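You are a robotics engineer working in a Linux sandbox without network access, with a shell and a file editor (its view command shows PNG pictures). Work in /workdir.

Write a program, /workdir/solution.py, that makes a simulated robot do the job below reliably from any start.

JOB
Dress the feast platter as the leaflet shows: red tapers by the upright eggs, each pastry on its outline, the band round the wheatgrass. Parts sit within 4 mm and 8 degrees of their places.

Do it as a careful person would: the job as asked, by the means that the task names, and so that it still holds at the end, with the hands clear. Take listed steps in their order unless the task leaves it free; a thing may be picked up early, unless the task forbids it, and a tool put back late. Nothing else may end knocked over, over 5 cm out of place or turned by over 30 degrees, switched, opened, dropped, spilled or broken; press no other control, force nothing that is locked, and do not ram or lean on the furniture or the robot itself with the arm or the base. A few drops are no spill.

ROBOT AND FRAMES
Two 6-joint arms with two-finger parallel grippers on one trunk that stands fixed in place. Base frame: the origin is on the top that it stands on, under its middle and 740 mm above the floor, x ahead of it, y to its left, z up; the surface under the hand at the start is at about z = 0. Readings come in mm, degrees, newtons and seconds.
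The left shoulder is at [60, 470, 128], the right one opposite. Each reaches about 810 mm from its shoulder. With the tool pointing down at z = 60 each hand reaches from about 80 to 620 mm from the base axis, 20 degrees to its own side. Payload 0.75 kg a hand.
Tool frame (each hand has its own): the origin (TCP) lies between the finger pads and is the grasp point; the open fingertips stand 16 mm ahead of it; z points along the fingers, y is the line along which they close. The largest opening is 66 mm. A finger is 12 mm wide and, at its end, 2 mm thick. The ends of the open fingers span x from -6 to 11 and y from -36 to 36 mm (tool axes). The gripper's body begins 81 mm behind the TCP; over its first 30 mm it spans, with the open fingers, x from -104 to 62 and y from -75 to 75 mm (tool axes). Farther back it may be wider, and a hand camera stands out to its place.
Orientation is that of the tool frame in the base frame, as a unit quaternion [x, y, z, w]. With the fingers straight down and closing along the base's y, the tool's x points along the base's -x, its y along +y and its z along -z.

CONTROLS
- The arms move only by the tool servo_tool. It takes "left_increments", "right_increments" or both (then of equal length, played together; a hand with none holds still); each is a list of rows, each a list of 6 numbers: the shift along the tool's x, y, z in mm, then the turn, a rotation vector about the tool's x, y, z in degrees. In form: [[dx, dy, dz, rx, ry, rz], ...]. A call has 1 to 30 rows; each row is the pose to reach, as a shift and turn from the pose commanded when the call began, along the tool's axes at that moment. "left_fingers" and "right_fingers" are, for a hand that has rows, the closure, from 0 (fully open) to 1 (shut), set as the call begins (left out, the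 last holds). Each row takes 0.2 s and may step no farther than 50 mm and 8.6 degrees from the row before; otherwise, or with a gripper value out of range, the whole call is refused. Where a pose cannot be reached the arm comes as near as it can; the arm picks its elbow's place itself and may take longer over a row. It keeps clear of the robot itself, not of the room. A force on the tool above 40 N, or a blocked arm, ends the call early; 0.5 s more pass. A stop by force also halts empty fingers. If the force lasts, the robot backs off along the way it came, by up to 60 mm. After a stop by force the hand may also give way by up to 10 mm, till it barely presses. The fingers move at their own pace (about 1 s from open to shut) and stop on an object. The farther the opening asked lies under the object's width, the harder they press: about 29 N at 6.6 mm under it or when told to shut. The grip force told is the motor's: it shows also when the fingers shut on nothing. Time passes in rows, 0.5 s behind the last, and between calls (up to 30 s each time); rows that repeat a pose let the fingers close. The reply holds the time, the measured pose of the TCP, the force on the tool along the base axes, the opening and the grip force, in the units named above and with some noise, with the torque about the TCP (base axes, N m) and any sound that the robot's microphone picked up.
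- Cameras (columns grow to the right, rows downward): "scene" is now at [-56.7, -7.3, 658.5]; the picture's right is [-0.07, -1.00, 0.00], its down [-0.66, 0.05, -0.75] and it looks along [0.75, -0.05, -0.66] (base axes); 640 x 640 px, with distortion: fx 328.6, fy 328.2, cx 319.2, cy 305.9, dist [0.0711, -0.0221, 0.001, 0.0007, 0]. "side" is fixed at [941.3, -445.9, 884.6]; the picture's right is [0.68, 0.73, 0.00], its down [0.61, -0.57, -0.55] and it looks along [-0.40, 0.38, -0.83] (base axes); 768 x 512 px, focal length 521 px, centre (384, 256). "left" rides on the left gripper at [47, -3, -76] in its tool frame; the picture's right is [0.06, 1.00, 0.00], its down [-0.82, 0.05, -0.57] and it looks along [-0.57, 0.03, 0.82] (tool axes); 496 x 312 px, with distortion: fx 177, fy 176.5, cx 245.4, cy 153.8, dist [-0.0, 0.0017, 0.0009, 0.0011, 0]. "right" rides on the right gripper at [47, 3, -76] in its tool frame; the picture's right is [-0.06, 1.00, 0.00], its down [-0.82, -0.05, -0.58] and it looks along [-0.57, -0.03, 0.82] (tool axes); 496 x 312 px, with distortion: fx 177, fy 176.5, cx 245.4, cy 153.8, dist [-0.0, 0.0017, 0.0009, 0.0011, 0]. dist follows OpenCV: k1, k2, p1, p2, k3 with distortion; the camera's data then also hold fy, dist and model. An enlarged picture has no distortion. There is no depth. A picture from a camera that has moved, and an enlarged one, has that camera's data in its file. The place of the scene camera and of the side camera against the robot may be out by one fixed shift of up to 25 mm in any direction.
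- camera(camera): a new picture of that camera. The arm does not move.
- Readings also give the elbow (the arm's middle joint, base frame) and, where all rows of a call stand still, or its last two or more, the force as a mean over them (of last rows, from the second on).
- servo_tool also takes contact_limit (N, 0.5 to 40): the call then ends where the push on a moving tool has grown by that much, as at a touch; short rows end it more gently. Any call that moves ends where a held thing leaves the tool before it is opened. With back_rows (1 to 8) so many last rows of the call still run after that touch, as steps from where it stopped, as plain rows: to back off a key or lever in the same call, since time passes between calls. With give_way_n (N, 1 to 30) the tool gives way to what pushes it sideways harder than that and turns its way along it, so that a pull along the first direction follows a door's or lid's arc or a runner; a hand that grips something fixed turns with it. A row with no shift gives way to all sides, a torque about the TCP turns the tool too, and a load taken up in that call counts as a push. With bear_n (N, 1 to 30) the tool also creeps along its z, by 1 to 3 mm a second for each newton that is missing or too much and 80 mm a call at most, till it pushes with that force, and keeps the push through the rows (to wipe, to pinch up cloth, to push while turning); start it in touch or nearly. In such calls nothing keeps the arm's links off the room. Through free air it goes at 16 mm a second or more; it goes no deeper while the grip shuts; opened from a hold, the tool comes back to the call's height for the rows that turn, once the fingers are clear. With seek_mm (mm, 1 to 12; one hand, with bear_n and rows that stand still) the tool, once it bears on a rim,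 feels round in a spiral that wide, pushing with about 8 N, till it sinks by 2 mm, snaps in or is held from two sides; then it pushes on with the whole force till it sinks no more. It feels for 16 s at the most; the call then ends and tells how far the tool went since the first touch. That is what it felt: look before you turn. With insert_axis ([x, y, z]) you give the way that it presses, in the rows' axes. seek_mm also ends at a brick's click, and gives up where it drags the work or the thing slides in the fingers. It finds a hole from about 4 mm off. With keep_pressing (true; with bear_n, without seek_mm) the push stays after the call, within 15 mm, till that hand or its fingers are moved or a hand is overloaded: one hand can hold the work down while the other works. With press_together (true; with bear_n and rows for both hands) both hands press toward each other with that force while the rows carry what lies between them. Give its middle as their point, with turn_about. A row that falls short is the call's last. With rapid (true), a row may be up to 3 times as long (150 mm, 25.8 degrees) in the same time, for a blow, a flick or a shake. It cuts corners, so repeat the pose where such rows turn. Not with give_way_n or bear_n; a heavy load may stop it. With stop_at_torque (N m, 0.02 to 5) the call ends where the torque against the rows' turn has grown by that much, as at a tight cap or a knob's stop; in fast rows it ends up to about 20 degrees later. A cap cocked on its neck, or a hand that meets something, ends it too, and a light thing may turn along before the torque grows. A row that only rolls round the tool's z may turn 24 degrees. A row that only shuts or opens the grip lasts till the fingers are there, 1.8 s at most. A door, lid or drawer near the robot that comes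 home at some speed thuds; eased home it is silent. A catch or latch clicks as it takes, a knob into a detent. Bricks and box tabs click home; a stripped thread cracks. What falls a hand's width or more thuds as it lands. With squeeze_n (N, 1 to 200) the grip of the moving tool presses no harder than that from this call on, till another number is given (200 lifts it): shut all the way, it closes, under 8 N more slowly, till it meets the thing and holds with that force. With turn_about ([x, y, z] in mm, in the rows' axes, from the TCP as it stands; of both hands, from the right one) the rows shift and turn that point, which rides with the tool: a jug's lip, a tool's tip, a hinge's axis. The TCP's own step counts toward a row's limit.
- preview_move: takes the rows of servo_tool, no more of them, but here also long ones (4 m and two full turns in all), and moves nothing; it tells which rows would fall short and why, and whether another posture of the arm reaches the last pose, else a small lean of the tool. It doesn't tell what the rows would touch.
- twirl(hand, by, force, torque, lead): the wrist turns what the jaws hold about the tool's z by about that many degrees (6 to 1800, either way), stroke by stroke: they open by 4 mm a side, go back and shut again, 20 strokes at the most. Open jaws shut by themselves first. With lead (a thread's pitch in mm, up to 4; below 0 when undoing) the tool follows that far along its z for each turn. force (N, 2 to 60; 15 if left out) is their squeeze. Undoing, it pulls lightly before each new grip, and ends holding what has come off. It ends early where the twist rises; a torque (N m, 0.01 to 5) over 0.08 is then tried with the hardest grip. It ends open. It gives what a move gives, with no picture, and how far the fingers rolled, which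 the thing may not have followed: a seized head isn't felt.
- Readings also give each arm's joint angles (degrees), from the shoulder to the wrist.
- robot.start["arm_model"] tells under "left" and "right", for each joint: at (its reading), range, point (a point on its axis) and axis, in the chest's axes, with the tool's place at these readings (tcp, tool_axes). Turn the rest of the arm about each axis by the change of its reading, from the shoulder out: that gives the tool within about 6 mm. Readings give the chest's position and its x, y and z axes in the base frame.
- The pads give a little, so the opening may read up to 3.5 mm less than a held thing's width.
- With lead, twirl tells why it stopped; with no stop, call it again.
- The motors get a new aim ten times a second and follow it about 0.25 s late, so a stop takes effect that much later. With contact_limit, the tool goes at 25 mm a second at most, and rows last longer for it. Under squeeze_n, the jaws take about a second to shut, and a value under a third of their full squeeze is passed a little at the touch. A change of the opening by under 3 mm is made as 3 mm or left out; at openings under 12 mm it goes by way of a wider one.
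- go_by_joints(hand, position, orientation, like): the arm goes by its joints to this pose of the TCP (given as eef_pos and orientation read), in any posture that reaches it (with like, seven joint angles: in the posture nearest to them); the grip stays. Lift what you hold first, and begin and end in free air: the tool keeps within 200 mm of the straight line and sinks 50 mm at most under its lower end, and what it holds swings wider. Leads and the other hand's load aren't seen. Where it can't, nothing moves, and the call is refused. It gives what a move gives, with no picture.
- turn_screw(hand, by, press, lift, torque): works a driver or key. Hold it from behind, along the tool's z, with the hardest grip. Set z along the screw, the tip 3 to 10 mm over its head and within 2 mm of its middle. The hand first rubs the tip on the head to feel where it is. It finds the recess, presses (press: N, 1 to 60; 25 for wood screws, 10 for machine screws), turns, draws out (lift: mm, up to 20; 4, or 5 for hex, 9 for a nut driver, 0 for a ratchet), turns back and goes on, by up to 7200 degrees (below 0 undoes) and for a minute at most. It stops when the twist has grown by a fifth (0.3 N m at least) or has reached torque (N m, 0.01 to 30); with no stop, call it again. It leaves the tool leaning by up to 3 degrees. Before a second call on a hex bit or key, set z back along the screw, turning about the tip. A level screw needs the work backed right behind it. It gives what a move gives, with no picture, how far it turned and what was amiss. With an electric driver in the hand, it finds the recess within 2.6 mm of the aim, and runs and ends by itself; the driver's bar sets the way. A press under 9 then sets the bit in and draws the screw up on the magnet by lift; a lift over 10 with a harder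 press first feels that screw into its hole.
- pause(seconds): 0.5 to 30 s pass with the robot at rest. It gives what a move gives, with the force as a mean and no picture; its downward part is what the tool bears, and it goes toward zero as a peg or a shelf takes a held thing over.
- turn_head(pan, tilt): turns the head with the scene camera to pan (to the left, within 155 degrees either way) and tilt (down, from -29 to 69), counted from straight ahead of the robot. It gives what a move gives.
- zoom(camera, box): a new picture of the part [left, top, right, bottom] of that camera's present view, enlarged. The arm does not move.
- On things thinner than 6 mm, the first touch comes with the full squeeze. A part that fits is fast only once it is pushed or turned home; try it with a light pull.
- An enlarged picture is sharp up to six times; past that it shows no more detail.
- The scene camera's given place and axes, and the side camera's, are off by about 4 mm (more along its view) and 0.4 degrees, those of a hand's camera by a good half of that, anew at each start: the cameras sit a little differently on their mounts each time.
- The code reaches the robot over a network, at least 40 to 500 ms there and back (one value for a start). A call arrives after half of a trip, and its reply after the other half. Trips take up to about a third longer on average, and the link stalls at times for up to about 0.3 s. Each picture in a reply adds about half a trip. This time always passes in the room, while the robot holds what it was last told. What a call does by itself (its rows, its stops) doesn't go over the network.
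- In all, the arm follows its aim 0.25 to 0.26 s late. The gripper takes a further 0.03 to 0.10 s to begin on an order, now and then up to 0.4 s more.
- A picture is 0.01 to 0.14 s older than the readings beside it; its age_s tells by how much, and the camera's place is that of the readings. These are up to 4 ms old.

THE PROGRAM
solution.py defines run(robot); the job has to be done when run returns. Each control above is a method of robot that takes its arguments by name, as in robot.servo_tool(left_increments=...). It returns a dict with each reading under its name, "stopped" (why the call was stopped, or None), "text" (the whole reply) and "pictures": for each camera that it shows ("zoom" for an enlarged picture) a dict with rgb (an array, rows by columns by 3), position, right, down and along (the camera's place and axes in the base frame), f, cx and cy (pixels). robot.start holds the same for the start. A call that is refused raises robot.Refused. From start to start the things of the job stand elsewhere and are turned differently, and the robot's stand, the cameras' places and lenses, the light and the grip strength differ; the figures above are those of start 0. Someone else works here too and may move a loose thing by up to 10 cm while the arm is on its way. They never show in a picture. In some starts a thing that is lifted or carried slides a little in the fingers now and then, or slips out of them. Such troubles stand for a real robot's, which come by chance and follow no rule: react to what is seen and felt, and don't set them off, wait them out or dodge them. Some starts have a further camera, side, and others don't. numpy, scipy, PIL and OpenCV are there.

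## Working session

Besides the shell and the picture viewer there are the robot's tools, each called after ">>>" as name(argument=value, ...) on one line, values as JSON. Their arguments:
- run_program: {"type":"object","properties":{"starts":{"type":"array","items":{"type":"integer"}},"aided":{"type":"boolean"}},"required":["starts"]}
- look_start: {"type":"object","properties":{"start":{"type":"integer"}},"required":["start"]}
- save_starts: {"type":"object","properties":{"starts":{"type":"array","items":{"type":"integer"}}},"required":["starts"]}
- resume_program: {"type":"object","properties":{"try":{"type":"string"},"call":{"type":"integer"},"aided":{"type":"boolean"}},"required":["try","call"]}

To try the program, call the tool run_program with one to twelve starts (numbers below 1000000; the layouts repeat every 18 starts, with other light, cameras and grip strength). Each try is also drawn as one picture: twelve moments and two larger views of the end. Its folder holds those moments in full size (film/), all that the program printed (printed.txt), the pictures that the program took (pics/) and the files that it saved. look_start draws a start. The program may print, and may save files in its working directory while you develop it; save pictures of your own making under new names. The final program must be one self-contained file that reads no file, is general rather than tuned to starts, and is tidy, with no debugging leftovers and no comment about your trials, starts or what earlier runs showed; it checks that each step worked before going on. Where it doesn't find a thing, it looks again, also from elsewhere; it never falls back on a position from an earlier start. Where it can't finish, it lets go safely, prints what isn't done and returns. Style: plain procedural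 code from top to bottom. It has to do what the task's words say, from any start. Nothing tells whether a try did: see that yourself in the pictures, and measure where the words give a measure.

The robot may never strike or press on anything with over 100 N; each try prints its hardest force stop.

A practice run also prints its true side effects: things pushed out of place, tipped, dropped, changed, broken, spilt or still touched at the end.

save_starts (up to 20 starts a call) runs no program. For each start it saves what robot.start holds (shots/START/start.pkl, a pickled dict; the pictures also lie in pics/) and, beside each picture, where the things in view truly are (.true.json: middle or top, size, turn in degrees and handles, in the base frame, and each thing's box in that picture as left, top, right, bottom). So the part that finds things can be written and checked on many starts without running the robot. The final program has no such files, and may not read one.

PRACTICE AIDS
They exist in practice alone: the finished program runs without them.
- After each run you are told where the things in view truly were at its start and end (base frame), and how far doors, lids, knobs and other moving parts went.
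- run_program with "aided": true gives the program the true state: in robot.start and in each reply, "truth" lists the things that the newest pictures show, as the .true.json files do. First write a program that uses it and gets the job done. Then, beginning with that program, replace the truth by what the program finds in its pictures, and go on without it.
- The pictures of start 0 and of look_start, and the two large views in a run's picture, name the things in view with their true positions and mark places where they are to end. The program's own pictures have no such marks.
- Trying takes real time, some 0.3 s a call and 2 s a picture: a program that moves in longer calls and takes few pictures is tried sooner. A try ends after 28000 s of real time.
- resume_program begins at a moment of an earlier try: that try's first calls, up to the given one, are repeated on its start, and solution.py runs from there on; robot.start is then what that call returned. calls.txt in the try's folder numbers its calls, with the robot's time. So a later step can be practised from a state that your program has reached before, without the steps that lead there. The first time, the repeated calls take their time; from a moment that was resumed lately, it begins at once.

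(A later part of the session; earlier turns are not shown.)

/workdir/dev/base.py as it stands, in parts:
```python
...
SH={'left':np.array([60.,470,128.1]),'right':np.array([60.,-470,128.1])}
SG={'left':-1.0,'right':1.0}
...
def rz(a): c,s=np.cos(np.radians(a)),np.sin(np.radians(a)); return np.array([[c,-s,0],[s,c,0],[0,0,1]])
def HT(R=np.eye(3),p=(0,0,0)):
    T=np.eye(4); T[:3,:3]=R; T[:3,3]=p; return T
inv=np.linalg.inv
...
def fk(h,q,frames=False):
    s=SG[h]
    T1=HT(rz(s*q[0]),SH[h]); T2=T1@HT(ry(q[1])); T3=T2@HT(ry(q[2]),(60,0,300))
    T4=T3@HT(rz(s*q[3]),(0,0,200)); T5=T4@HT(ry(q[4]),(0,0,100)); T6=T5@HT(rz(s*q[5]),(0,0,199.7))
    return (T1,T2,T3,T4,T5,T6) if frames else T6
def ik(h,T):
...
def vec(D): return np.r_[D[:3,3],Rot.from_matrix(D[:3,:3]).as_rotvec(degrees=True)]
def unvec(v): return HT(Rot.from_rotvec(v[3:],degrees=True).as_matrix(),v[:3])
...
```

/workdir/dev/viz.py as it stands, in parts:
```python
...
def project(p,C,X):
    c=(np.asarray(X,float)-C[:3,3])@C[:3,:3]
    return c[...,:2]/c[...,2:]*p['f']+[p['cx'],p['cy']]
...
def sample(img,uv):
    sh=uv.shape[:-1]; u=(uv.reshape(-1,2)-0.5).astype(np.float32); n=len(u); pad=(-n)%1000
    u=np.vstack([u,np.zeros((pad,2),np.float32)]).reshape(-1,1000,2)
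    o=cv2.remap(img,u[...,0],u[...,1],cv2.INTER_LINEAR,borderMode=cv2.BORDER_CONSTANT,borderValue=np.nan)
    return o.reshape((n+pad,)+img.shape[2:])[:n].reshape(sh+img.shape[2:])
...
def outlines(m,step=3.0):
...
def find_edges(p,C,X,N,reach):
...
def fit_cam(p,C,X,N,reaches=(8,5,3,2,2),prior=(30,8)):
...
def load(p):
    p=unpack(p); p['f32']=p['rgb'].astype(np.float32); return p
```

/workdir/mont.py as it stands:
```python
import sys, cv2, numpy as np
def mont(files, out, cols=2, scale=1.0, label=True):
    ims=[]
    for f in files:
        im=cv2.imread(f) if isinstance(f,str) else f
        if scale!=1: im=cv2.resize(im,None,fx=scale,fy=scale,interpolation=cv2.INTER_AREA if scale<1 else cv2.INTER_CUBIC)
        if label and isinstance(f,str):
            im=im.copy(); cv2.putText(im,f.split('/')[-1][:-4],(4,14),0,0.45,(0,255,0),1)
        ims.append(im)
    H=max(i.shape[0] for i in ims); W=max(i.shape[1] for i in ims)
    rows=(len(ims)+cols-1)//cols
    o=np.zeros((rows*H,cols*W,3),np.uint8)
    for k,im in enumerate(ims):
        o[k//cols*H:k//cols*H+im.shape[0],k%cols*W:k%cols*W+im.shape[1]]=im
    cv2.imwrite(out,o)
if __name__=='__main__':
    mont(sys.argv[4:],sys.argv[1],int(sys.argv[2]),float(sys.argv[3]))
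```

```bash
cd /workdir; cat > dev/errfit.py <<'EOF'
from viz import *
np.set_printoptions(precision=2,suppress=True,linewidth=190)
def axes(h,q):
    Fr=fk(h,q,True)
    return Fr,[Fr[0][:3,2]*SG[h],Fr[1][:3,1],Fr[2][:3,1],Fr[3][:3,2]*SG[h],Fr[4][:3,1],Fr[5][:3,2]*SG[h]]
def torques(h,q):
    Fr,ax=axes(h,q)
    com=[(1,(20,0,206),0.80),(2,(0,0,105),0.32),(3,(0,0,51),0.41),(4,(0,0,47),0.115),(5,(-15,0,-140),0.75)]
    t=np.zeros(6)
    for k,c,m in com:
        x=(Fr[k]@np.r_[c,1])[:3]
        for j in range(k+1): t[j]+=np.cross(x-Fr[j][:3,3],[0,0,-9.81*m])@ax[j]/1000
    return t
def twist(C,axis,point): return np.r_[C[:3,:3].T@np.cross(axis,C[:3,3]-point)*np.pi/180,C[:3,:3].T@axis]
def fitm(h,L,terms,P0,show=False,tag=''):
    Q=[ik(h,l['T']) for l in L]; tq=[torques(h,q) for q in Q]; qm=np.mean(Q,0)
    dirs=[np.zeros(6)]
    for a,b in zip(Q[:-1],Q[1:]): dirs.append(np.where(np.abs(b-a)>0.5,np.sign(b-a),dirs[-1]))
    W=[np.linalg.cholesky(inv(inv(l['H'])*4+np.diag([.1]*3+[.03]*3)**2)).T for l in L]
    feats=[np.array([np.ones(6),t,dr,np.tanh(t/0.02),(q-qm)/100,np.sin(np.radians(q)),np.cos(np.radians(q))]) for q,t,dr in zip(Q,tq,dirs)]
    names=['dq','grav','dir','sgn','gain','sin','cos']
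    sig=np.r_[np.repeat([3 if n in terms+['dq'] else 1e-5 for n in names],6),[2,2,1,1e-3,1e-3,.6] if 'base' not in terms else [9,9,9,2,2,2],[5,5,5,4,4,4] if 'tool' in terms else [1e-3]*6,0.05 if 'scale' in terms else 1e-6]
    v=np.zeros(len(sig))
    for it in range(8):
        A=[];b=[];E=[]
        for l,q,f,w in zip(L,Q,feats,W):
            qq=q+(v[:42].reshape(7,6)*f).sum(0); Fr,ax=axes(h,qq); T=Fr[5]@unvec(v[48:54])
            C=HT(p=P0)@unvec(v[42:48])@HT(p=-P0)@T@l['CT']; d=C[:3,3]-P0; C[:3,3]=P0+d*(1+v[54])
            e=vec(inv(l['C'])@C)
            Jq=np.array([twist(C,ax[j],Fr[j][:3,3]) for j in range(6)]).T
            J=np.hstack([Jq*ff for ff in f]+[np.vstack([C[:3,:3].T,np.zeros((3,3))]),np.array([twist(C,a,P0) for a in np.eye(3)]).T,np.vstack([C[:3,:3].T@T[:3,:3],np.zeros((3,3))]),np.array([twist(C,a,T[:3,3]) for a in T[:3,:3].T]).T,np.r_[C[:3,:3].T@d,0,0,0][:,None]])
            k=1 if it<2 else 1/np.sqrt(1+np.sum((w@e)**2)/30)
            if it<2 and np.abs(e[:3]).max()>35: k=.01
            A.append(k*w@J); b.append(k*w@e); E.append(vec(l['CT']@unvec(e)@inv(l['CT'])))
        A=np.vstack(A+[np.diag(1/sig)]); b=np.r_[np.concatenate(b),v/sig]
        v=v-np.linalg.lstsq(A*sig,b,rcond=None)[0]*sig
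    print(tag,h,terms,'cost %.0f'%(b@b),'rms tcp',1.48*np.median(np.abs(E),0))
    if show: print('   ',*[f'{n} {v[6*i:6*i+6]}' for i,n in enumerate(names) if n in terms+['dq']],'\n    base',v[42:48],'tool',v[48:54],'scale %.4f'%v[54])
    return v,np.array(E),np.array(Q)
EOF
cat > /tmp/c.py <<'EOF'
import sys; sys.path[:0]=['dev','.']
from errfit import *
res=pickle.load(open('/tmp/pnp.pkl','rb'))
for key in res:
    L=res[key]; P0={2:[520,-40,4.],3:[580,-59,4.],7:[475,15,4.]}[key[0]]; P0=np.array(P0)
    if key==(3,'left'): L=L[25:]
    if key==(2,'left'): L=L[:26]
    for t in (['tool'],['tool','scale'],['tool','scale','grav'],['tool','scale','dir'],['tool','scale','sgn'],['tool','scale','gain'],['tool','scale','base']):
        if key[0]==7 or t==['tool','scale']: fitm(key[1],L,t,P0,t==['tool','scale'],key[0])
    fitm(key[1],L,['tool','scale','grav','dir','sgn','gain'],P0,True,key[0])
EOF
time python3 /tmp/c.py
```

```text
2 left ['tool', 'scale'] cost 325 rms tcp [0.42 0.98 0.72 0.44 0.17 0.1 ]
    dq [ 0.6   0.12 -0.09 -1.95  0.45 -1.02] 
    base [ 1.02 -1.05 -1.33 -0.    0.   -0.08] tool [ 5.79  1.92 -7.91  0.13  0.14  1.8 ] scale 0.0178
2 left ['tool', 'scale', 'grav', 'dir', 'sgn', 'gain'] cost 295 rms tcp [0.57 0.99 0.56 0.4  0.18 0.07]
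    dq [ 0.59 -0.38  0.8  -1.93  0.59 -1.02] grav [ 0.    0.11 -0.42  0.23  0.11  2.33] dir [-0.03  0.01 -0.01 -0.02 -0.    0.  ] sgn [ 0.   -0.38  0.8   0.01 -0.14 -0.  ] gain [-0.05 -0.91  0.08 -0.06 -0.08 -0.16] 
    base [ 0.96 -0.95 -1.11 -0.    0.   -0.1 ] tool [ 5.98  1.92 -7.93  0.15  0.11  1.8 ] scale 0.0169
2 right ['tool', 'scale'] cost 295 rms tcp [0.22 0.3  0.4  0.08 0.1  0.04]
    dq [ 0.38  0.34 -0.64 -0.66  0.04 -0.47] 
    base [-0.83 -0.51 -1.66  0.    0.   -0.18] tool [ 1.1  -1.37 -0.84  0.13  0.23 -0.84] scale 0.0156
2 right ['tool', 'scale', 'grav', 'dir', 'sgn', 'gain'] cost 250 rms tcp [0.23 0.35 0.36 0.08 0.07 0.04]
    dq [ 0.38  0.36 -0.49 -0.65  0.04 -0.47] grav [ 0.   -0.03  0.06  0.1   0.02  1.59] dir [ 0.   -0.01  0.   -0.    0.    0.  ] sgn [-0.    0.36 -0.49 -0.   -0.01 -0.03] gain [-0.11  0.32  0.06 -0.1  -0.06  0.  ] 
    base [-1.14 -0.81 -0.75  0.    0.   -0.17] tool [ 1.06 -1.37 -0.37  0.14  0.22 -0.84] scale 0.0159
3 left ['tool', 'scale'] cost 429 rms tcp [0.65 0.95 0.87 0.27 0.2  0.09]
    dq [-2.1  -0.59  0.34  5.21  1.53 -0.78] 
    base [ 2.33 -1.92 -3.04 -0.    0.   -0.29] tool [-1.68  1.5  -0.54  0.45  0.16  1.38] scale 0.0224
3 left ['tool', 'scale', 'grav', 'dir', 'sgn', 'gain'] cost 360 rms tcp [0.68 0.71 1.09 0.24 0.22 0.05]
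    dq [-2.15 -0.09 -1.32  5.26  2.   -0.78] grav [-0.   -0.03  0.63 -0.16 -0.45  3.98] dir [-0.    0.   -0.01 -0.03  0.03 -0.01] sgn [ 0.   -0.09 -1.32 -0.03 -0.12 -0.02] gain [ 0.45  1.09  1.06 -0.26  0.46 -0.13] 
    base [ 0.84 -0.4  -2.84 -0.    0.   -0.29] tool [-1.37  1.46 -0.55  0.44  0.2   1.38] scale 0.0159
3 right ['tool', 'scale'] cost 612 rms tcp [0.53 0.45 0.74 0.15 0.17 0.05]
    dq [ 0.63  0.17  0.1  -2.2   0.77  0.53] 
    base [ 2.76  1.81 -1.04 -0.   -0.    0.33] tool [-0.35  1.65 -0.26 -0.03 -0.06  0.95] scale 0.0171
3 right ['tool', 'scale', 'grav', 'dir', 'sgn', 'gain'] cost 514 rms tcp [0.49 0.4  0.46 0.1  0.15 0.04]
    dq [ 0.65 -0.33  0.52 -2.26  0.79  0.54] grav [-0.    0.12 -0.28 -0.6  -0.42  0.76] dir [-0.01  0.02 -0.01 -0.01 -0.01 -0.  ] sgn [ 0.   -0.33  0.52 -0.03  0.01  0.05] gain [-0.32 -1.26 -0.22 -0.46 -0.36 -0.05] 
    base [ 2.66  1.76 -1.91 -0.   -0.    0.31] tool [-0.25  1.47 -0.74 -0.06  0.05  0.96] scale 0.0202
7 left ['tool'] cost 1051 rms tcp [1.   0.96 0.81 0.2  0.28 0.06]
7 left ['tool', 'scale'] cost 598 rms tcp [0.34 0.37 0.76 0.15 0.19 0.06]
    dq [-1.35 -0.01  0.3   3.35  0.17 -0.15] 
    base [-0.27  0.91  0.41  0.   -0.   -0.35] tool [-1.15 -1.02 -0.68 -0.03  0.12  0.27] scale 0.0144
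7 left ['tool', 'scale', 'grav'] cost 577 rms tcp [0.38 0.37 0.68 0.17 0.19 0.06]
7 left ['tool', 'scale', 'dir'] cost 586 rms tcp [0.37 0.31 0.81 0.16 0.19 0.07]
7 left ['tool', 'scale', 'sgn'] cost 595 rms tcp [0.39 0.38 0.75 0.15 0.19 0.06]
7 left ['tool', 'scale', 'gain'] cost 574 rms tcp [0.43 0.34 0.64 0.16 0.19 0.07]
7 left ['tool', 'scale', 'base'] cost 522 rms tcp [0.46 0.35 0.81 0.14 0.15 0.06]
7 left ['tool', 'scale', 'grav', 'dir', 'sgn', 'gain'] cost 547 rms tcp [0.34 0.32 0.68 0.15 0.16 0.06]
    dq [-1.34 -0.14  0.35  3.33  0.31 -0.15] grav [-0.    0.02 -0.11 -0.69 -0.43  0.07] dir [0.   0.01 0.02 0.01 0.02 0.02] sgn [-0.   -0.14  0.35  0.03  0.01  0.05] gain [ 0.2   0.15  0.13 -0.32 -0.16 -0.01] 
    base [-0.08  0.68 -0.8   0.   -0.   -0.33] tool [-0.93 -1.03 -1.04 -0.03  0.17  0.27] scale 0.0127
7 right ['tool'] cost 1111 rms tcp [1.02 1.33 1.13 0.27 0.3  0.07]
7 right ['tool', 'scale'] cost 561 rms tcp [0.63 0.7  0.45 0.17 0.25 0.06]
    dq [-0.07  0.2  -0.44  0.96 -0.88  0.38] 
    base [-2.66 -2.81 -1.41  0.    0.   -0.2 ] tool [-1.22 -0.31 -0.76 -0.27  0.14  0.68] scale 0.0182
7 right ['tool', 'scale', 'grav'] cost 533 rms tcp [0.61 0.67 0.47 0.17 0.22 0.07]
7 right ['tool', 'scale', 'dir'] cost 558 rms tcp [0.62 0.7  0.47 0.17 0.25 0.06]
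7 right ['tool', 'scale', 'sgn'] cost 550 rms tcp [0.6  0.69 0.43 0.17 0.25 0.06]
7 right ['tool', 'scale', 'gain'] cost 536 rms tcp [0.66 0.69 0.51 0.17 0.21 0.07]
7 right ['tool', 'scale', 'base'] cost 302 rms tcp [0.38 0.43 0.25 0.09 0.13 0.05]
7 right ['tool', 'scale', 'grav', 'dir', 'sgn', 'gain'] cost 504 rms tcp [0.65 0.7  0.47 0.18 0.21 0.06]
    dq [-0.06  0.3  -0.46  1.   -0.87  0.37] grav [ 0.   -0.04  0.13  0.43 -0.31  1.41] dir [ 0.   -0.01 -0.01  0.02 -0.   -0.01] sgn [ 0.    0.3  -0.46 -0.03 -0.08  0.01] gain [-0.63 -0.19 -0.46 -0.14 -0.3  -0.06] 
    base [-2.45 -2.55 -1.55  0.    0.   -0.21] tool [-1.52 -0.28 -0.7  -0.26  0.16  0.66] scale 0.0238
real	0m6.947s
user	0m13.429s
sys	0m0.087s
```

```bash
cd /workdir; cat > /tmp/d.py <<'EOF'
import sys; sys.path[:0]=['dev','.']
from errfit import *
res=pickle.load(open('/tmp/pnp.pkl','rb'))
m=np.array([87.57,160.43,22.14,107.38,37.88,39.62]); X,N,I=outlines(m,2.5)
k=122/124; X=X*k
out={}
for S,yaw in ((2,0),(3,0),(7,3)):
    d=pickle.load(open(f'runs/003_start{S}/data.pkl','rb'))
    F=HT(rz(yaw),np.r_[d['truth'][0]['centre'][:2],4])
    if S==3: F[:2,3]=580,-59
    for h in SH:
        L=res[S,h]; pics=[load(d['shots'][l['i']]['pic']) for l in L]
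        Cs=[inv(F)@l['C'] for l in L]
        for C in Cs: C[:3,3]*=k
        a=np.zeros(5)
        def pr(p,C,X,a):
            c=(X-C[:3,3])@C[:3,:3]; x=c[:,:2]/c[:,2:]; x=x*(1+a[3]*np.sum(x*x,1,keepdims=True))
            return x*p['f']*(1+a[0])*[1,1+a[4]]+[p['cx']+a[1],p['cy']+a[2]]
        obs=[find_edges(p,C,X,N,2) for p,C in zip(pics,Cs)]
        for it in range(6):
            Sg=np.zeros((5,5)); g=np.zeros(5); keep=[]; rs=[]
            for p,C,(u,n,ok) in zip(pics,Cs,obs):
                f=lambda v:np.sum((pr(p,C@unvec(v[:6]),X[ok],a+v[6:])-u[ok])*n[ok],1)
                r=f(np.zeros(11)); J=np.array([(f(e*1e-4)-r)/1e-4 for e in np.eye(11)]).T
                w=1/(1+(r/0.5)**2)**2/.09; H=J.T@(J*w[:,None]); b=J.T@(w*r)
                Hi=inv(H[:6,:6]); Sg+=H[6:,6:]-H[6:,:6]@Hi@H[:6,6:]; g+=b[6:]-H[6:,:6]@Hi@b[:6]; keep.append((Hi,H,b)); rs.append(r)
            da=-np.linalg.solve(Sg,g); a+=da
            for i,(Hi,H,b) in enumerate(keep): Cs[i]=Cs[i]@unvec(-Hi@(b[:6]+H[:6,6:]@da))
        print(S,h,'f%% %.2f cx %.2f cy %.2f k1 %.4f asp %.4f'%(a[0]*100,*a[1:]),'rms',1.48*np.median(np.abs(np.concatenate(rs))),pics[0]['f'],pics[0]['cx'],pics[0]['cy'],{k:d['startpics'][h][k] for k in('f','cx','cy','fy','dist')})
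        for l,C in zip(L,Cs): l['C']=F@C
        if (S,h)==(3,'left'): L=L[25:]
        if (S,h)==(2,'left'): L=L[:26]
        fitm(h,L,['tool','scale'],F[:3,3],True,S)
        fitm(h,L,['tool','scale','base'],F[:3,3],True,S)
pickle.dump(res,open('/tmp/pnp2.pkl','wb'))
EOF
time python3 /tmp/d.py
```

```text
2 left f% 0.01 cx 0.23 cy 1.14 k1 -0.0045 asp -0.0014 rms 0.3795200639913402 176.5 246.5 153.9 {'f': 177.0, 'cx': 245.4, 'cy': 153.8, 'fy': 176.5, 'dist': array([-0.,  0.,  0.,  0.,  0.])}
2 left ['tool', 'scale'] cost 323 rms tcp [0.33 1.04 0.67 0.4  0.1  0.1 ]
    dq [ 0.59  0.15 -0.11 -1.95  0.44 -1.02] 
    base [ 0.96 -1.06 -1.29 -0.    0.   -0.03] tool [ 5.03  2.19 -8.36  0.1  -0.15  1.81] scale 0.0017
2 left ['tool', 'scale', 'base'] cost 307 rms tcp [0.3  1.07 1.01 0.34 0.08 0.09]
    dq [ 0.63  0.66 -0.16 -2.11  0.42 -1.03] 
    base [ 1.   -1.88  4.34 -0.52 -0.12  0.02] tool [ 5.02  2.26 -8.27  0.03 -0.14  1.82] scale 0.0013
2 right f% 0.26 cx -0.07 cy 0.10 k1 0.0014 asp 0.0021 rms 0.21130193566135366 176.5 246.5 153.9 {'f': 177.0, 'cx': 245.4, 'cy': 153.8, 'fy': 176.5, 'dist': array([-0.,  0.,  0.,  0.,  0.])}
2 right ['tool', 'scale'] cost 321 rms tcp [0.21 0.26 0.36 0.09 0.11 0.03]
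    dq [ 0.38  0.33 -0.66 -0.66  0.08 -0.47] 
    base [-0.69 -0.36 -1.9   0.    0.   -0.19] tool [ 1.72 -1.44 -1.28  0.14  0.13 -0.84] scale 0.0003
2 right ['tool', 'scale', 'base'] cost 265 rms tcp [0.2  0.21 0.35 0.08 0.08 0.03]
    dq [ 0.36  0.19 -0.67 -0.71  0.08 -0.49] 
    base [-1.33 -0.32 -3.3  -0.02  0.19 -0.2 ] tool [ 1.77 -1.43 -1.2   0.17  0.13 -0.86] scale -0.0002
3 left f% 0.41 cx -0.47 cy 1.05 k1 -0.0013 asp -0.0004 rms 0.37264962057205875 176.5 246.5 153.9 {'f': 177.0, 'cx': 245.4, 'cy': 153.8, 'fy': 176.5, 'dist': array([-0.,  0.,  0.,  0.,  0.])}
3 left ['tool', 'scale'] cost 463 rms tcp [0.59 1.03 1.03 0.26 0.18 0.08]
    dq [-2.12 -0.59  0.26  5.24  1.59 -0.81] 
    base [ 2.5  -2.08 -3.72 -0.    0.   -0.29] tool [-1.78  1.16 -1.73  0.51 -0.11  1.44] scale 0.0083
3 left ['tool', 'scale', 'base'] cost 342 rms tcp [0.35 0.63 1.22 0.18 0.19 0.11]
    dq [-1.96 -0.13 -0.04  5.03  1.69 -0.88] 
    base [ 2.91 -1.05 -0.44 -0.51  0.11  0.01] tool [-1.82  1.23 -2.19  0.41 -0.06  1.56] scale 0.0070
3 right f% 0.20 cx 0.31 cy 0.65 k1 -0.0002 asp -0.0008 rms 0.20366777224029126 176.5 246.5 153.9 {'f': 177.0, 'cx': 245.4, 'cy': 153.8, 'fy': 176.5, 'dist': array([-0.,  0.,  0.,  0.,  0.])}
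3 right ['tool', 'scale'] cost 634 rms tcp [0.51 0.36 0.84 0.16 0.17 0.06]
    dq [ 0.63  0.2   0.08 -2.19  0.75  0.53] 
    base [ 2.64  1.7  -0.9  -0.   -0.    0.35] tool [-0.59  1.95 -0.88 -0.05 -0.17  0.93] scale 0.0012
3 right ['tool', 'scale', 'base'] cost 265 rms tcp [0.19 0.23 0.49 0.04 0.08 0.05]
    dq [ 0.55  0.73 -0.03 -2.02  0.71  0.56] 
    base [ 3.04  1.86  4.54 -0.03 -0.62  0.49] tool [-0.88  1.74 -0.87 -0.22 -0.12  1.  ] scale 0.0017
7 left f% 0.12 cx 0.41 cy -0.18 k1 0.0021 asp 0.0006 rms 0.28545318103134665 176.5 246.5 153.9 {'f': 177.0, 'cx': 245.4, 'cy': 153.8, 'fy': 176.5, 'dist': array([-0.,  0.,  0.,  0.,  0.])}
7 left ['tool', 'scale'] cost 601 rms tcp [0.46 0.39 0.68 0.19 0.19 0.09]
    dq [-1.34 -0.02  0.27  3.33  0.19 -0.13] 
    base [-0.26  0.91  0.02  0.   -0.   -0.35] tool [-0.82 -0.7  -0.91 -0.07  0.17  0.23] scale -0.0011
7 left ['tool', 'scale', 'base'] cost 541 rms tcp [0.48 0.42 0.9  0.18 0.14 0.1 ]
    dq [-1.26  0.22  0.24  3.39  0.2  -0.13] 
    base [ 0.99  1.23  1.98 -0.04 -0.29 -0.27] tool [-0.77 -0.56 -1.26 -0.02  0.17  0.23] scale -0.0005
7 right f% -0.06 cx 0.08 cy 0.88 k1 -0.0031 asp 0.0007 rms 0.24227784183392642 176.5 246.5 153.9 {'f': 177.0, 'cx': 245.4, 'cy': 153.8, 'fy': 176.5, 'dist': array([-0.,  0.,  0.,  0.,  0.])}
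7 right ['tool', 'scale'] cost 513 rms tcp [0.69 0.5  0.37 0.16 0.2  0.08]
    dq [-0.07  0.24 -0.47  0.96 -0.85  0.37] 
    base [-2.55 -2.65 -1.42  0.    0.   -0.22] tool [-1.58 -0.29 -1.08 -0.27 -0.13  0.66] scale 0.0023
7 right ['tool', 'scale', 'base'] cost 300 rms tcp [0.3  0.38 0.25 0.11 0.1  0.05]
    dq [-0.04  0.05 -0.43  0.86 -0.88  0.34] 
    base [-2.97 -2.69 -2.83  0.07  0.35 -0.3 ] tool [-1.55 -0.16 -0.86 -0.19 -0.13  0.6 ] scale 0.0018
real	0m6.998s
user	0m9.945s
sys	0m0.433s
```

```bash
cd /workdir; cat > /tmp/e.py <<'EOF'
import sys; sys.path[:0]=['dev','.']
from errfit import *
res=pickle.load(open('/tmp/pnp2.pkl','rb'))
np.set_printoptions(precision=1)
L=res[2,'left']
v,E,Q=fitm('left',L,['tool','base'],np.array([520,-40,4.]),True)
for l,e,q in list(zip(L,E,Q))[::2]:
    print(l['i'],l['n'],q,'t',torques('left',q)[3:]*10,'E',e,'sd',np.sqrt(np.diag(inv(l['H'])))*10)
EOF
python3 /tmp/e.py
```

```text
 left ['tool', 'base'] cost 800 rms tcp [0.6 1.4 0.9 0.4 0.2 0.1]
    dq [ 0.6  0.2 -0.1 -2.1  0.4 -1. ] 
    base [ 0.5 -1.3 -0.1 -0.2  0.1  0. ] tool [ 5.3  2.3 -8.2  0.  -0.2  1.9] scale 0.0000
0 467 [ 42.9  34.8  56.5  -7.1  60.9 -89.6] t [-0.6  2.3 -0.5] E [ 0.2  1.1  0.6  0.4 -0.2  0.1] sd [3.1 2.1 1.2 0.4 0.6 0.3]
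2 469 [48.9 47.9 31.9 22.5 76.8 52.6] t [-1.   2.4  0.6] E [-0.1 -0.5 -0.1 -0.2 -0.1 -0.1] sd [2.9 1.9 1.1 0.3 0.6 0.3]
4 302 [ 27.7  20.9  73.1  13.1  75.4 -41.2] t [-1.7  1.7  0.1] E [ 0.8 -2.6 -0.2 -0.7 -0.4  0.2] sd [3.7 4.3 3.5 0.6 0.6 0.5]
6 265 [ 24.5  -0.3 102.   19.6  62.4 -50.1] t [-2.1  1.9  0. ] E [ 8.6 -4.8  6.6 -0.8 -1.8 -0.2] sd [6.4 5.6 4.7 0.7 0.8 0.5]
8 402 [47.6 22.1 75.6 -7.5 69.   8.6] t [ 0.7  2.2 -0.1] E [-0.2 -0.8  1.1 -0.3 -0.1  0. ] sd [3.7 2.3 1.5 0.4 0.7 0.5]
10 398 [47.7 22.1 75.5 -7.6 69.5  9. ] t [ 0.7  2.1 -0.1] E [-0.3 -1.2  1.1 -0.4 -0.   0. ] sd [4.  2.4 1.6 0.4 0.7 0.5]
12 430 [50.3 45.8 43.3 -9.6 80.7  8.2] t [ 0.9  1.9 -0.2] E [ 0.2  0.4  0.2  0.2 -0.1 -0.1] sd [1.5 1.2 0.6 0.3 0.4 0.2]
14 408 [ 51.9  21.8  78.7 -13.4  57.9  77. ] t [1.9 2.  0.3] E [ 0.   0.  -0.1  0.  -0.   0.2] sd [1.9 2.3 1.5 0.4 0.4 0.2]
16 320 [ 41.5   2.4 104.2  -5.   54.6 -70.1] t [-0.7  1.9 -0.4] E [-1.5  1.7  0.8  0.2  0.1 -0.1] sd [2.6 3.5 3.1 0.5 0.5 0.3]
18 320 [51.3 43.4 55.3  3.4 48.5 14.6] t [0.1 3.6 0.2] E [-0.1 -0.5  0.1 -0.1  0.2 -0.1] sd [1.7 1.  0.7 0.3 0.3 0.2]
20 490 [54.8 35.9 54.7 -0.9 77.  90.7] t [1.2 1.  0.2] E [-0.1 -0.5 -0.3 -0.1  0.1 -0.1] sd [2.  1.7 1.1 0.3 0.4 0.2]
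22 491 [55.3 36.3 53.9 -1.6 77.7 91.7] t [1.2 1.  0.2] E [-0.  -0.3 -0.4 -0.1  0.1 -0. ] sd [2.  1.7 1.1 0.3 0.4 0.2]
24 382 [ 44.5  46.6  33.3 -11.5  97.  -54.6] t [ 0.1  0.9 -0.2] E [ 0.4  0.4  0.5  0.1 -0.1 -0. ] sd [3.6 2.7 2.1 0.5 0.8 0.3]
26 439 [ 62.5  47.8  31.7 -37.6  92.1  15.6] t [ 3.2  1.6 -0.6] E [-0.7  2.2 -1.7  0.4 -0.2 -0. ] sd [2.5 2.4 0.9 0.4 0.4 0.4]
28 308 [ 39.5   3.5  87.1  -2.6  65.6 -53.1] t [-0.7  2.6 -0.4] E [ 9.3 -7.6  5.8 -1.3 -1.9 -0.5] sd [6.2 6.9 3.4 0.9 0.8 0.5]
30 211 [ 36.9  -0.6  99.9  -2.   65.6 -63.5] t [-0.8  1.8 -0.3] E [ 1.9  3.2  6.7  0.2 -1.3  0. ] sd [5.8 5.6 5.1 0.8 0.8 0.4]
32 358 [48.4 32.6 57.6  8.4 78.5 -5. ] t [-0.8  2.   0.1] E [ 0.8  1.3 -1.3  0.6 -0.3 -0.1] sd [2.7 2.7 1.2 0.5 0.5 0.4]
34 355 [47.6 31.2 59.7  8.4 78.1 -5.8] t [-0.8  2.   0.1] E [ 0.9  1.7 -1.2  0.6 -0.3 -0.1] sd [2.7 2.6 1.2 0.5 0.5 0.4]
36 485 [ 53.   45.7  41.2 -17.1  72.6 -69.5] t [ 0.4  2.  -0.5] E [-0.4  0.8 -0.2  0.3  0.1  0.1] sd [2.1 1.7 0.7 0.4 0.4 0.2]
38 424 [48.7 29.2 57.7  0.2 91.7 21.2] t [0.4 1.1 0. ] E [ 0.5 -1.3  1.6 -0.4 -0.3 -0. ] sd [4.4 3.4 2.4 0.6 0.7 0.4]
40 317 [ 57.5  25.3  66.7 -25.7  54.9 -38.9] t [ 0.9  3.1 -0.7] E [-2.5  0.1  0.1  0.1  0.6  0.3] sd [5.6 3.2 1.6 0.5 0.8 0.5]
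42 355 [50.  33.1 61.2 -9.1 57.  89.7] t [1.7 2.3 0.5] E [0.  0.3 0.  0.1 0.  0. ] sd [3.1 4.2 1.1 0.9 0.6 0.5]
44 411 [ 47.8  26.9  71.6   2.1  52.4 100.2] t [0.9 2.2 0.5] E [-0.3  0.2  0.2  0.1  0.   0.1] sd [2.9 3.6 1.2 0.7 0.6 0.3]
46 392 [47.4 26.9 73.7  2.2 51.2 99.7] t [0.9 2.2 0.5] E [ 0.1  0.2 -0.   0.   0.   0. ] sd [2.6 3.7 1.1 0.8 0.5 0.3]
48 493 [ 57.2  38.4  45.8 -12.   85.4  29.5] t [ 1.5  1.8 -0.1] E [ 0.2 -0.2  0.8 -0.  -0.1 -0. ] sd [2.2 2.1 1.  0.4 0.4 0.3]
50 428 [ 42.8  10.9  89.1  -4.8  46.6 -86.5] t [-0.8  2.8 -0.6] E [ 0.5 -2.3 -0.  -0.7 -0.1 -0.3] sd [3.7 3.3 1.8 0.5 0.6 0.3]
52 458 [ 59.1  37.7  41.  -25.4  98.  -29.3] t [ 1.6  1.2 -0.4] E [-1.7 -1.1  0.  -0.3  0.5 -0.1] sd [3.5 4.2 1.7 0.7 0.6 0.3]
54 481 [44.  42.6 31.5 11.8 93.7 66.7] t [-0.   1.5  0.3] E [ 0.3 -0.4  0.5 -0.1 -0.1 -0. ] sd [3.4 2.7 1.4 0.5 0.6 0.3]
56 357 [ 40.4   3.6 103.1   2.9  33.1  40.6] t [0.6 3.8 0.5] E [ 0.4 -0.9 -0.7 -0.2  0.   0.2] sd [4.5 3.5 3.9 0.4 0.7 0.5]
58 352 [ 40.7   3.4 102.9   2.   33.1  42. ] t [0.6 3.8 0.5] E [ 0.4 -1.3 -0.8 -0.2 -0.   0.2] sd [4.5 3.5 3.8 0.5 0.7 0.5]
```

```bash
cd /workdir; cat > /tmp/e.py <<'EOF'
import sys; sys.path[:0]=['dev','.']
from errfit import *
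from mont import mont
res=pickle.load(open('/tmp/pnp2.pkl','rb'))
m=np.array([87.57,160.43,22.14,107.38,37.88,39.62]); X,N,I=outlines(m,2.5); X*=122/124
d=pickle.load(open('runs/003_start2/data.pkl','rb')); F=HT(p=(520,-40,4))
ims=[]
for h,ii in (('left',(8,32,6)),('right',(0,))):
  for i in ii:
    l=res[2,h][i]; p=load(d['shots'][l['i']]['pic']); C=inv(F)@l['C']
    C,n,rms,H=fit_cam(p,C,X,N,(3,2,2,2))
    u,n,ok=find_edges(p,C,X,N,2); u0=project(p,C,X); r=np.sum((u-u0)*n,1)
    print(np.median(r[ok]),rms)
    im=cv2.resize(p['rgb'][...,::-1],None,fx=3,fy=3,interpolation=cv2.INTER_CUBIC)
    for a,nn,rr in zip(u0[ok],n[ok],r[ok]):
        cv2.line(im,tuple((a*3).astype(int)),tuple((a*3+nn*rr*20).astype(int)),(255,0,0) if rr>0 else (0,160,0))
    ims.append(im[:650,300:1200])
mont(ims,'pics/m.png',2)
EOF
python3 /tmp/e.py
```

```text
-0.16972149908543152 0.32679947990163244
-0.21622517704964567 0.3215129634626537
-0.16651995480060822 0.32782578329397055
-0.003035932662894981 0.2575358204407301
```

View /workdir/pics/m.png

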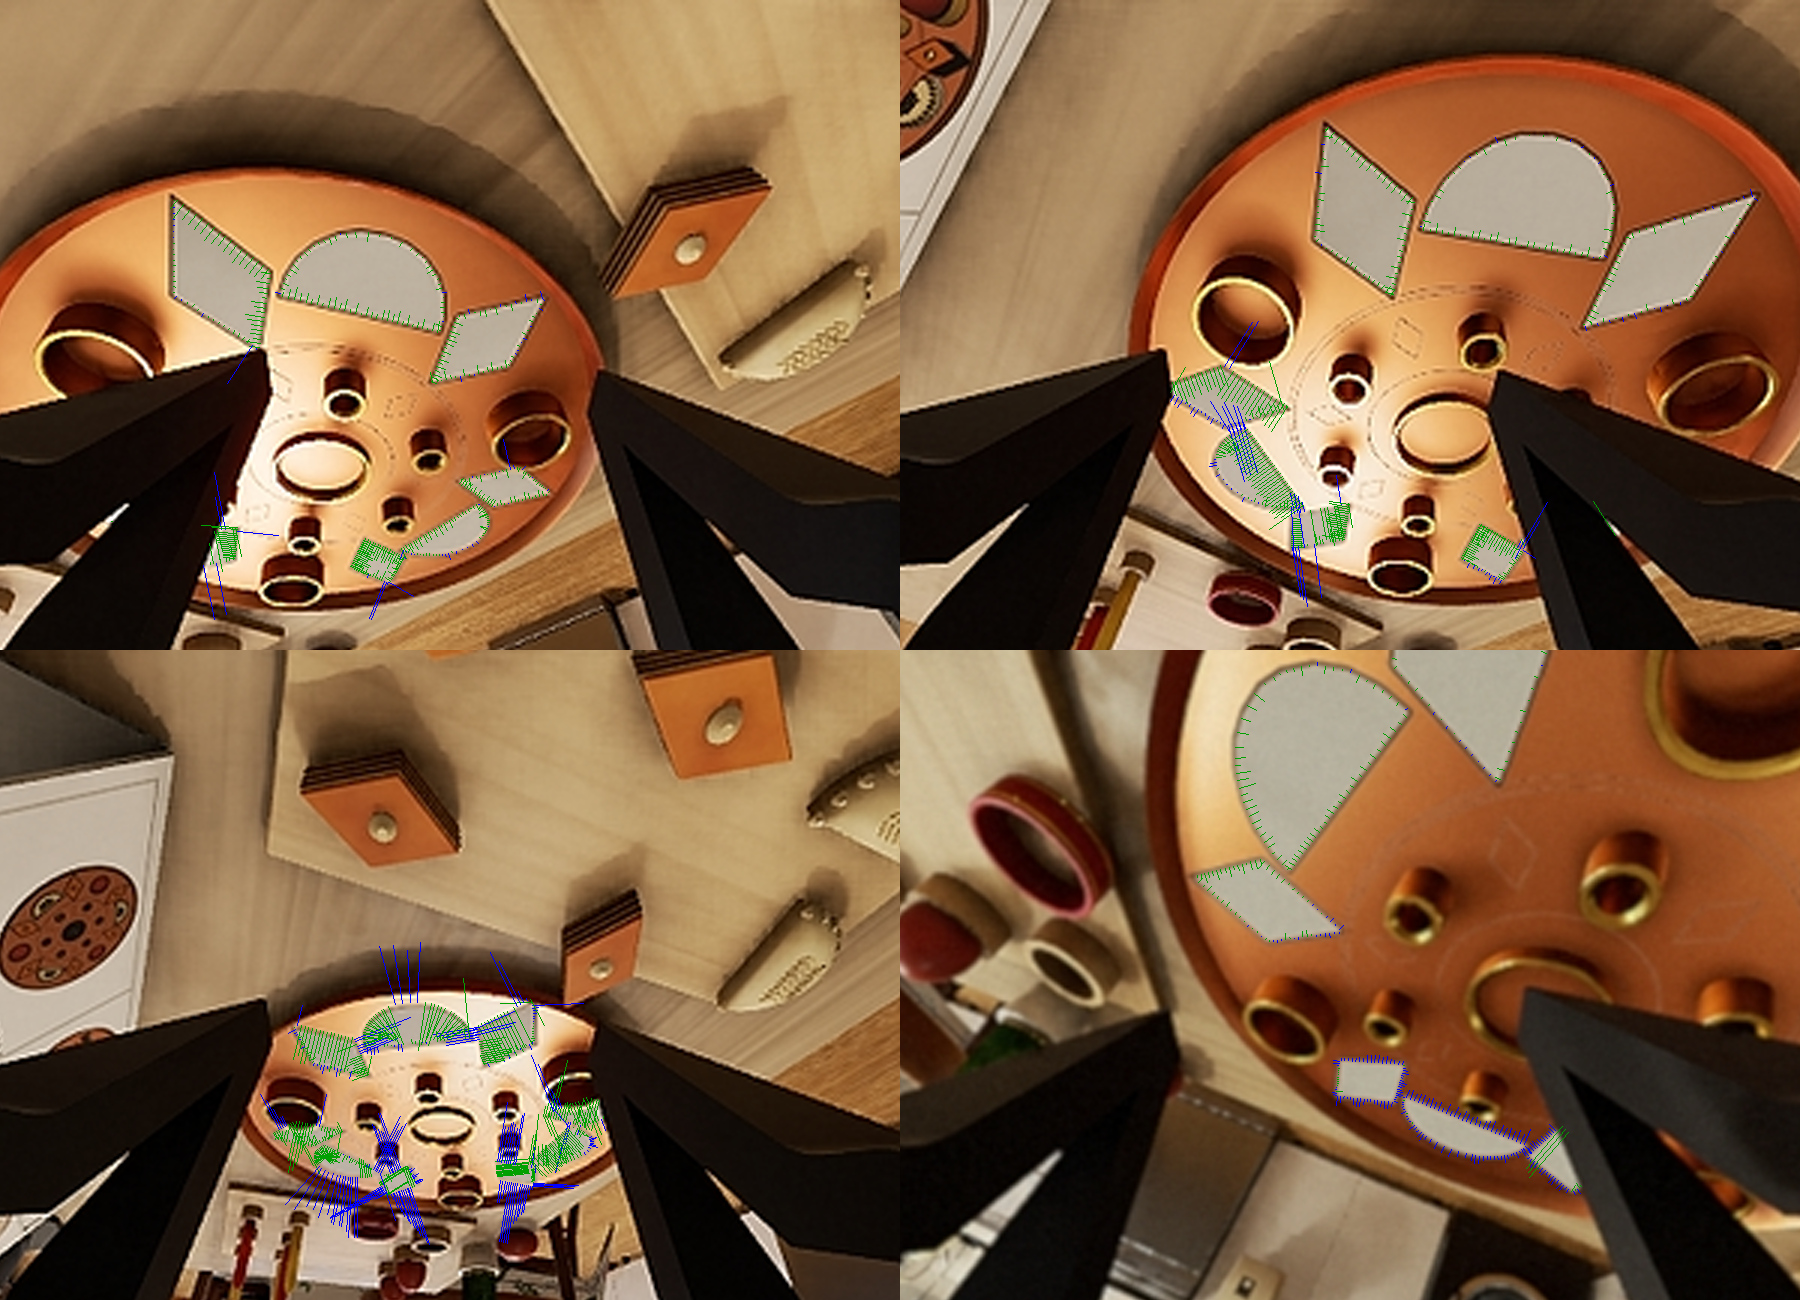

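```bash
cd /workdir; cat > /tmp/f.py <<'EOF'
import sys; sys.path[:0]=['dev','.']
from errfit import *
import viz
res=pickle.load(open('/tmp/pnp2.pkl','rb'))
m=np.array([87.57,160.43,22.14,107.38,37.88,39.62]); X,N,I=outlines(m,2.0); X=X*122/124
def edges2(p,C,X,N,mode):
    u,n,ok=find_edges(p,C,X,N,2)
    s=np.arange(-3,3.01,0.5); v=np.nan_to_num(sample(p['f32'],u[:,None]+n[:,None]*s[:,None]))
    ins=v[:,:2].mean(1); out=v[:,-2:].mean(1)
    if mode==0: return u,n,ok&(out[:,2]<0.55*ins[:,2])&(out[:,0]>60)
    D=ins-out; mm=(ins+out)/2; d=mm-D*(np.sum(mm*D,1)/(np.sum(D*D,1)+100))[:,None]
    q=np.linalg.norm(d,axis=1)/(np.linalg.norm(mm,axis=1)+1); d/=np.linalg.norm(d,axis=1)[:,None]+1e-6
    dip=np.einsum('nsc,nc->ns',mm[:,None]-v,d); top=dip.max(1); w=np.maximum(dip-0.4*top[:,None],0)
    c=(w*s).sum(1)/(w.sum(1)+1e-6)
    return u+n*c[:,None],n,ok&(q>0.15)&(top>5)&(out[:,0]>60)
for S,yaw in ((2,0),(3,0),(7,3)):
    d=pickle.load(open(f'runs/003_start{S}/data.pkl','rb'))
    F=HT(rz(yaw),np.r_[d['truth'][0]['centre'][:2],4])
    if S==3: F[:2,3]=580,-59
    for h in SH:
      pics=[load(d['shots'][l['i']]['pic']) for l in res[S,h]]
      for mode in (0,1):
        L=[]; B=[]; R=[]
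        for l,p in zip(res[S,h],pics):
            C=inv(F)@l['C']; b=np.zeros(2)
            for rep in range(2):
              u,n,ok=edges2(p,C,X,N,mode)
              if ok.sum()<100: break
              for it in range(3):
                f=lambda v:np.sum((project(p,C@unvec(v[:6]),X[ok]+N[ok]*(b[0]+v[6]))-u[ok])*n[ok],1)+b[1]+v[7]
                r=f(np.zeros(8)); J=np.array([(f(e*1e-4)-r)/1e-4 for e in np.eye(8)]).T
                w=1/(1+(r/0.5)**2)**2/.09; H=J.T@(J*w[:,None])+np.diag([0]*6+[10,10]); dv=-np.linalg.solve(H,J.T@(w*r)+np.r_[np.zeros(6),b*10])
                C=C@unvec(dv[:6]); b+=dv[6:]
            else:
              L.append(dict(l,C=F@C,H=inv(inv(H)[:6,:6]))); B.append(b); R.append(1.48*np.median(np.abs(r)))
        if (S,h)==(3,'left'): L=[l for l in L if l['i']>25]
        print('mode',mode,len(L),'bias',np.median(B,0),'rms',np.round(np.median(R),2))
        fitm(h,L,['tool'],F[:3,3],False,S)
        fitm(h,L,['tool','base'],F[:3,3],mode==0,S)
        if mode==0: res[S,h,0]=L
pickle.dump(res,open('/tmp/pnp3.pkl','wb'))
EOF
python3 /tmp/f.py
```

```text
mode 0 52 bias [-0.21 -0.07] rms 0.17
2 left ['tool'] cost 189 rms tcp [0.29 0.48 0.63 0.14 0.11 0.04]
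2 left ['tool', 'base'] cost 168 rms tcp [0.36 0.4  0.54 0.1  0.11 0.03]
    dq [ 0.57 -0.09 -0.13 -1.96  0.54 -1.08] 
    base [ 0.67 -1.38 -3.86  0.04  0.17  0.  ] tool [ 6.01  2.1  -7.83  0.06  0.06  1.9 ] scale -0.0000
mode 1 60 bias [0.09 0.22] rms 0.21
2 left ['tool'] cost 419 rms tcp [0.34 0.64 0.67 0.15 0.08 0.05]
2 left ['tool', 'base'] cost 370 rms tcp [0.4  0.63 0.64 0.16 0.06 0.05]
mode 0 60 bias [-0.41  0.33] rms 0.16
2 right ['tool'] cost 218 rms tcp [0.2  0.25 0.28 0.06 0.06 0.03]
2 right ['tool', 'base'] cost 194 rms tcp [0.24 0.24 0.22 0.05 0.05 0.03]
    dq [ 0.36  0.24 -0.64 -0.7   0.05 -0.48] 
    base [-1.22 -0.3  -2.73  0.01  0.09 -0.17] tool [ 1.09 -1.4  -0.65  0.14  0.19 -0.85] scale -0.0000
mode 1 60 bias [-0.54  1.25] rms 0.18
2 right ['tool'] cost 266 rms tcp [0.24 0.28 0.23 0.07 0.06 0.04]
2 right ['tool', 'base'] cost 250 rms tcp [0.25 0.28 0.2  0.07 0.06 0.04]
mode 0 33 bias [-0.23  0.07] rms 0.17
3 left ['tool'] cost 213 rms tcp [0.51 0.55 1.   0.21 0.18 0.06]
3 left ['tool', 'base'] cost 128 rms tcp [0.44 0.36 0.75 0.11 0.11 0.06]
    dq [-1.96 -0.01 -0.04  5.03  1.56 -0.84] 
    base [ 2.01 -0.13  1.49 -0.45  0.04  0.01] tool [-1.61  1.63 -0.93  0.41  0.23  1.5 ] scale -0.0000
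mode 1 34 bias [0.08 0.37] rms 0.28
3 left ['tool'] cost 278 rms tcp [0.49 0.53 0.91 0.17 0.18 0.09]
3 left ['tool', 'base'] cost 201 rms tcp [0.57 0.35 0.66 0.14 0.13 0.06]
mode 0 60 bias [-0.27  0.13] rms 0.15
3 right ['tool'] cost 579 rms tcp [0.49 0.37 0.55 0.12 0.18 0.04]
3 right ['tool', 'base'] cost 174 rms tcp [0.21 0.26 0.28 0.05 0.04 0.04]
    dq [ 0.56  0.48  0.01 -2.04  0.73  0.57] 
    base [ 2.74  1.69  2.02 -0.16 -0.46  0.46] tool [-0.58  1.42 -0.24 -0.2  -0.02  1.01] scale -0.0000
mode 1 60 bias [-0.43  0.94] rms 0.2
3 right ['tool'] cost 745 rms tcp [0.57 0.34 0.64 0.16 0.18 0.05]
3 right ['tool', 'base'] cost 312 rms tcp [0.28 0.24 0.39 0.08 0.07 0.06]
mode 0 60 bias [-0.49  0.46] rms 0.17
7 left ['tool'] cost 605 rms tcp [0.46 0.58 0.48 0.15 0.16 0.06]
7 left ['tool', 'base'] cost 262 rms tcp [0.33 0.41 0.46 0.09 0.09 0.06]
    dq [-1.27  0.61  0.2   3.42  0.21 -0.15] 
    base [ 1.54  0.65  5.22 -0.18 -0.69 -0.27] tool [-1.16 -0.71 -1.25  0.09  0.11  0.26] scale -0.0000
mode 1 60 bias [0.05 0.63] rms 0.23
7 left ['tool'] cost 788 rms tcp [0.54 0.53 0.44 0.21 0.18 0.08]
7 left ['tool', 'base'] cost 633 rms tcp [0.38 0.73 0.52 0.24 0.15 0.08]
mode 0 60 bias [-0.13 -0.05] rms 0.16
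7 right ['tool'] cost 421 rms tcp [0.39 0.54 0.44 0.14 0.19 0.07]
7 right ['tool', 'base'] cost 170 rms tcp [0.33 0.32 0.26 0.08 0.05 0.03]
    dq [-0.03 -0.09 -0.35  0.86 -0.93  0.35] 
    base [-3.16 -2.97 -3.46  0.06  0.38 -0.27] tool [-1.18 -0.22 -0.51 -0.19  0.16  0.63] scale -0.0000
mode 1 60 bias [-0.21  0.66] rms 0.19
7 right ['tool'] cost 474 rms tcp [0.35 0.51 0.42 0.16 0.17 0.06]
7 right ['tool', 'base'] cost 237 rms tcp [0.24 0.34 0.3  0.12 0.05 0.03]
```

```bash
cd /workdir; cat > /tmp/g.py <<'EOF'
import sys; sys.path[:0]=['dev','.']
from viz import *
from mont import mont
ims=[]
for h in ('left','right'):
  for s in range(18):
    im=cv2.imread(f'shots/{s}/pics/000_{h}.png')[100:170,165:325]
    im=cv2.resize(im,None,fx=2,fy=2,interpolation=cv2.INTER_CUBIC)
    im=(255*(im/255.)**0.6).astype(np.uint8)
    for x in (191,300): cv2.line(im,((x-165)*2,0),((x-165)*2,140),(0,255,0))
    cv2.line(im,(0,40),(320,40),(0,255,0)); cv2.putText(im,f'{h} {s}',(110,130),0,0.5,(255,255,0))
    ims.append(im)
mont(ims,'pics/m.png',6)
EOF
python3 /tmp/g.py
```

```text
(no output)
```

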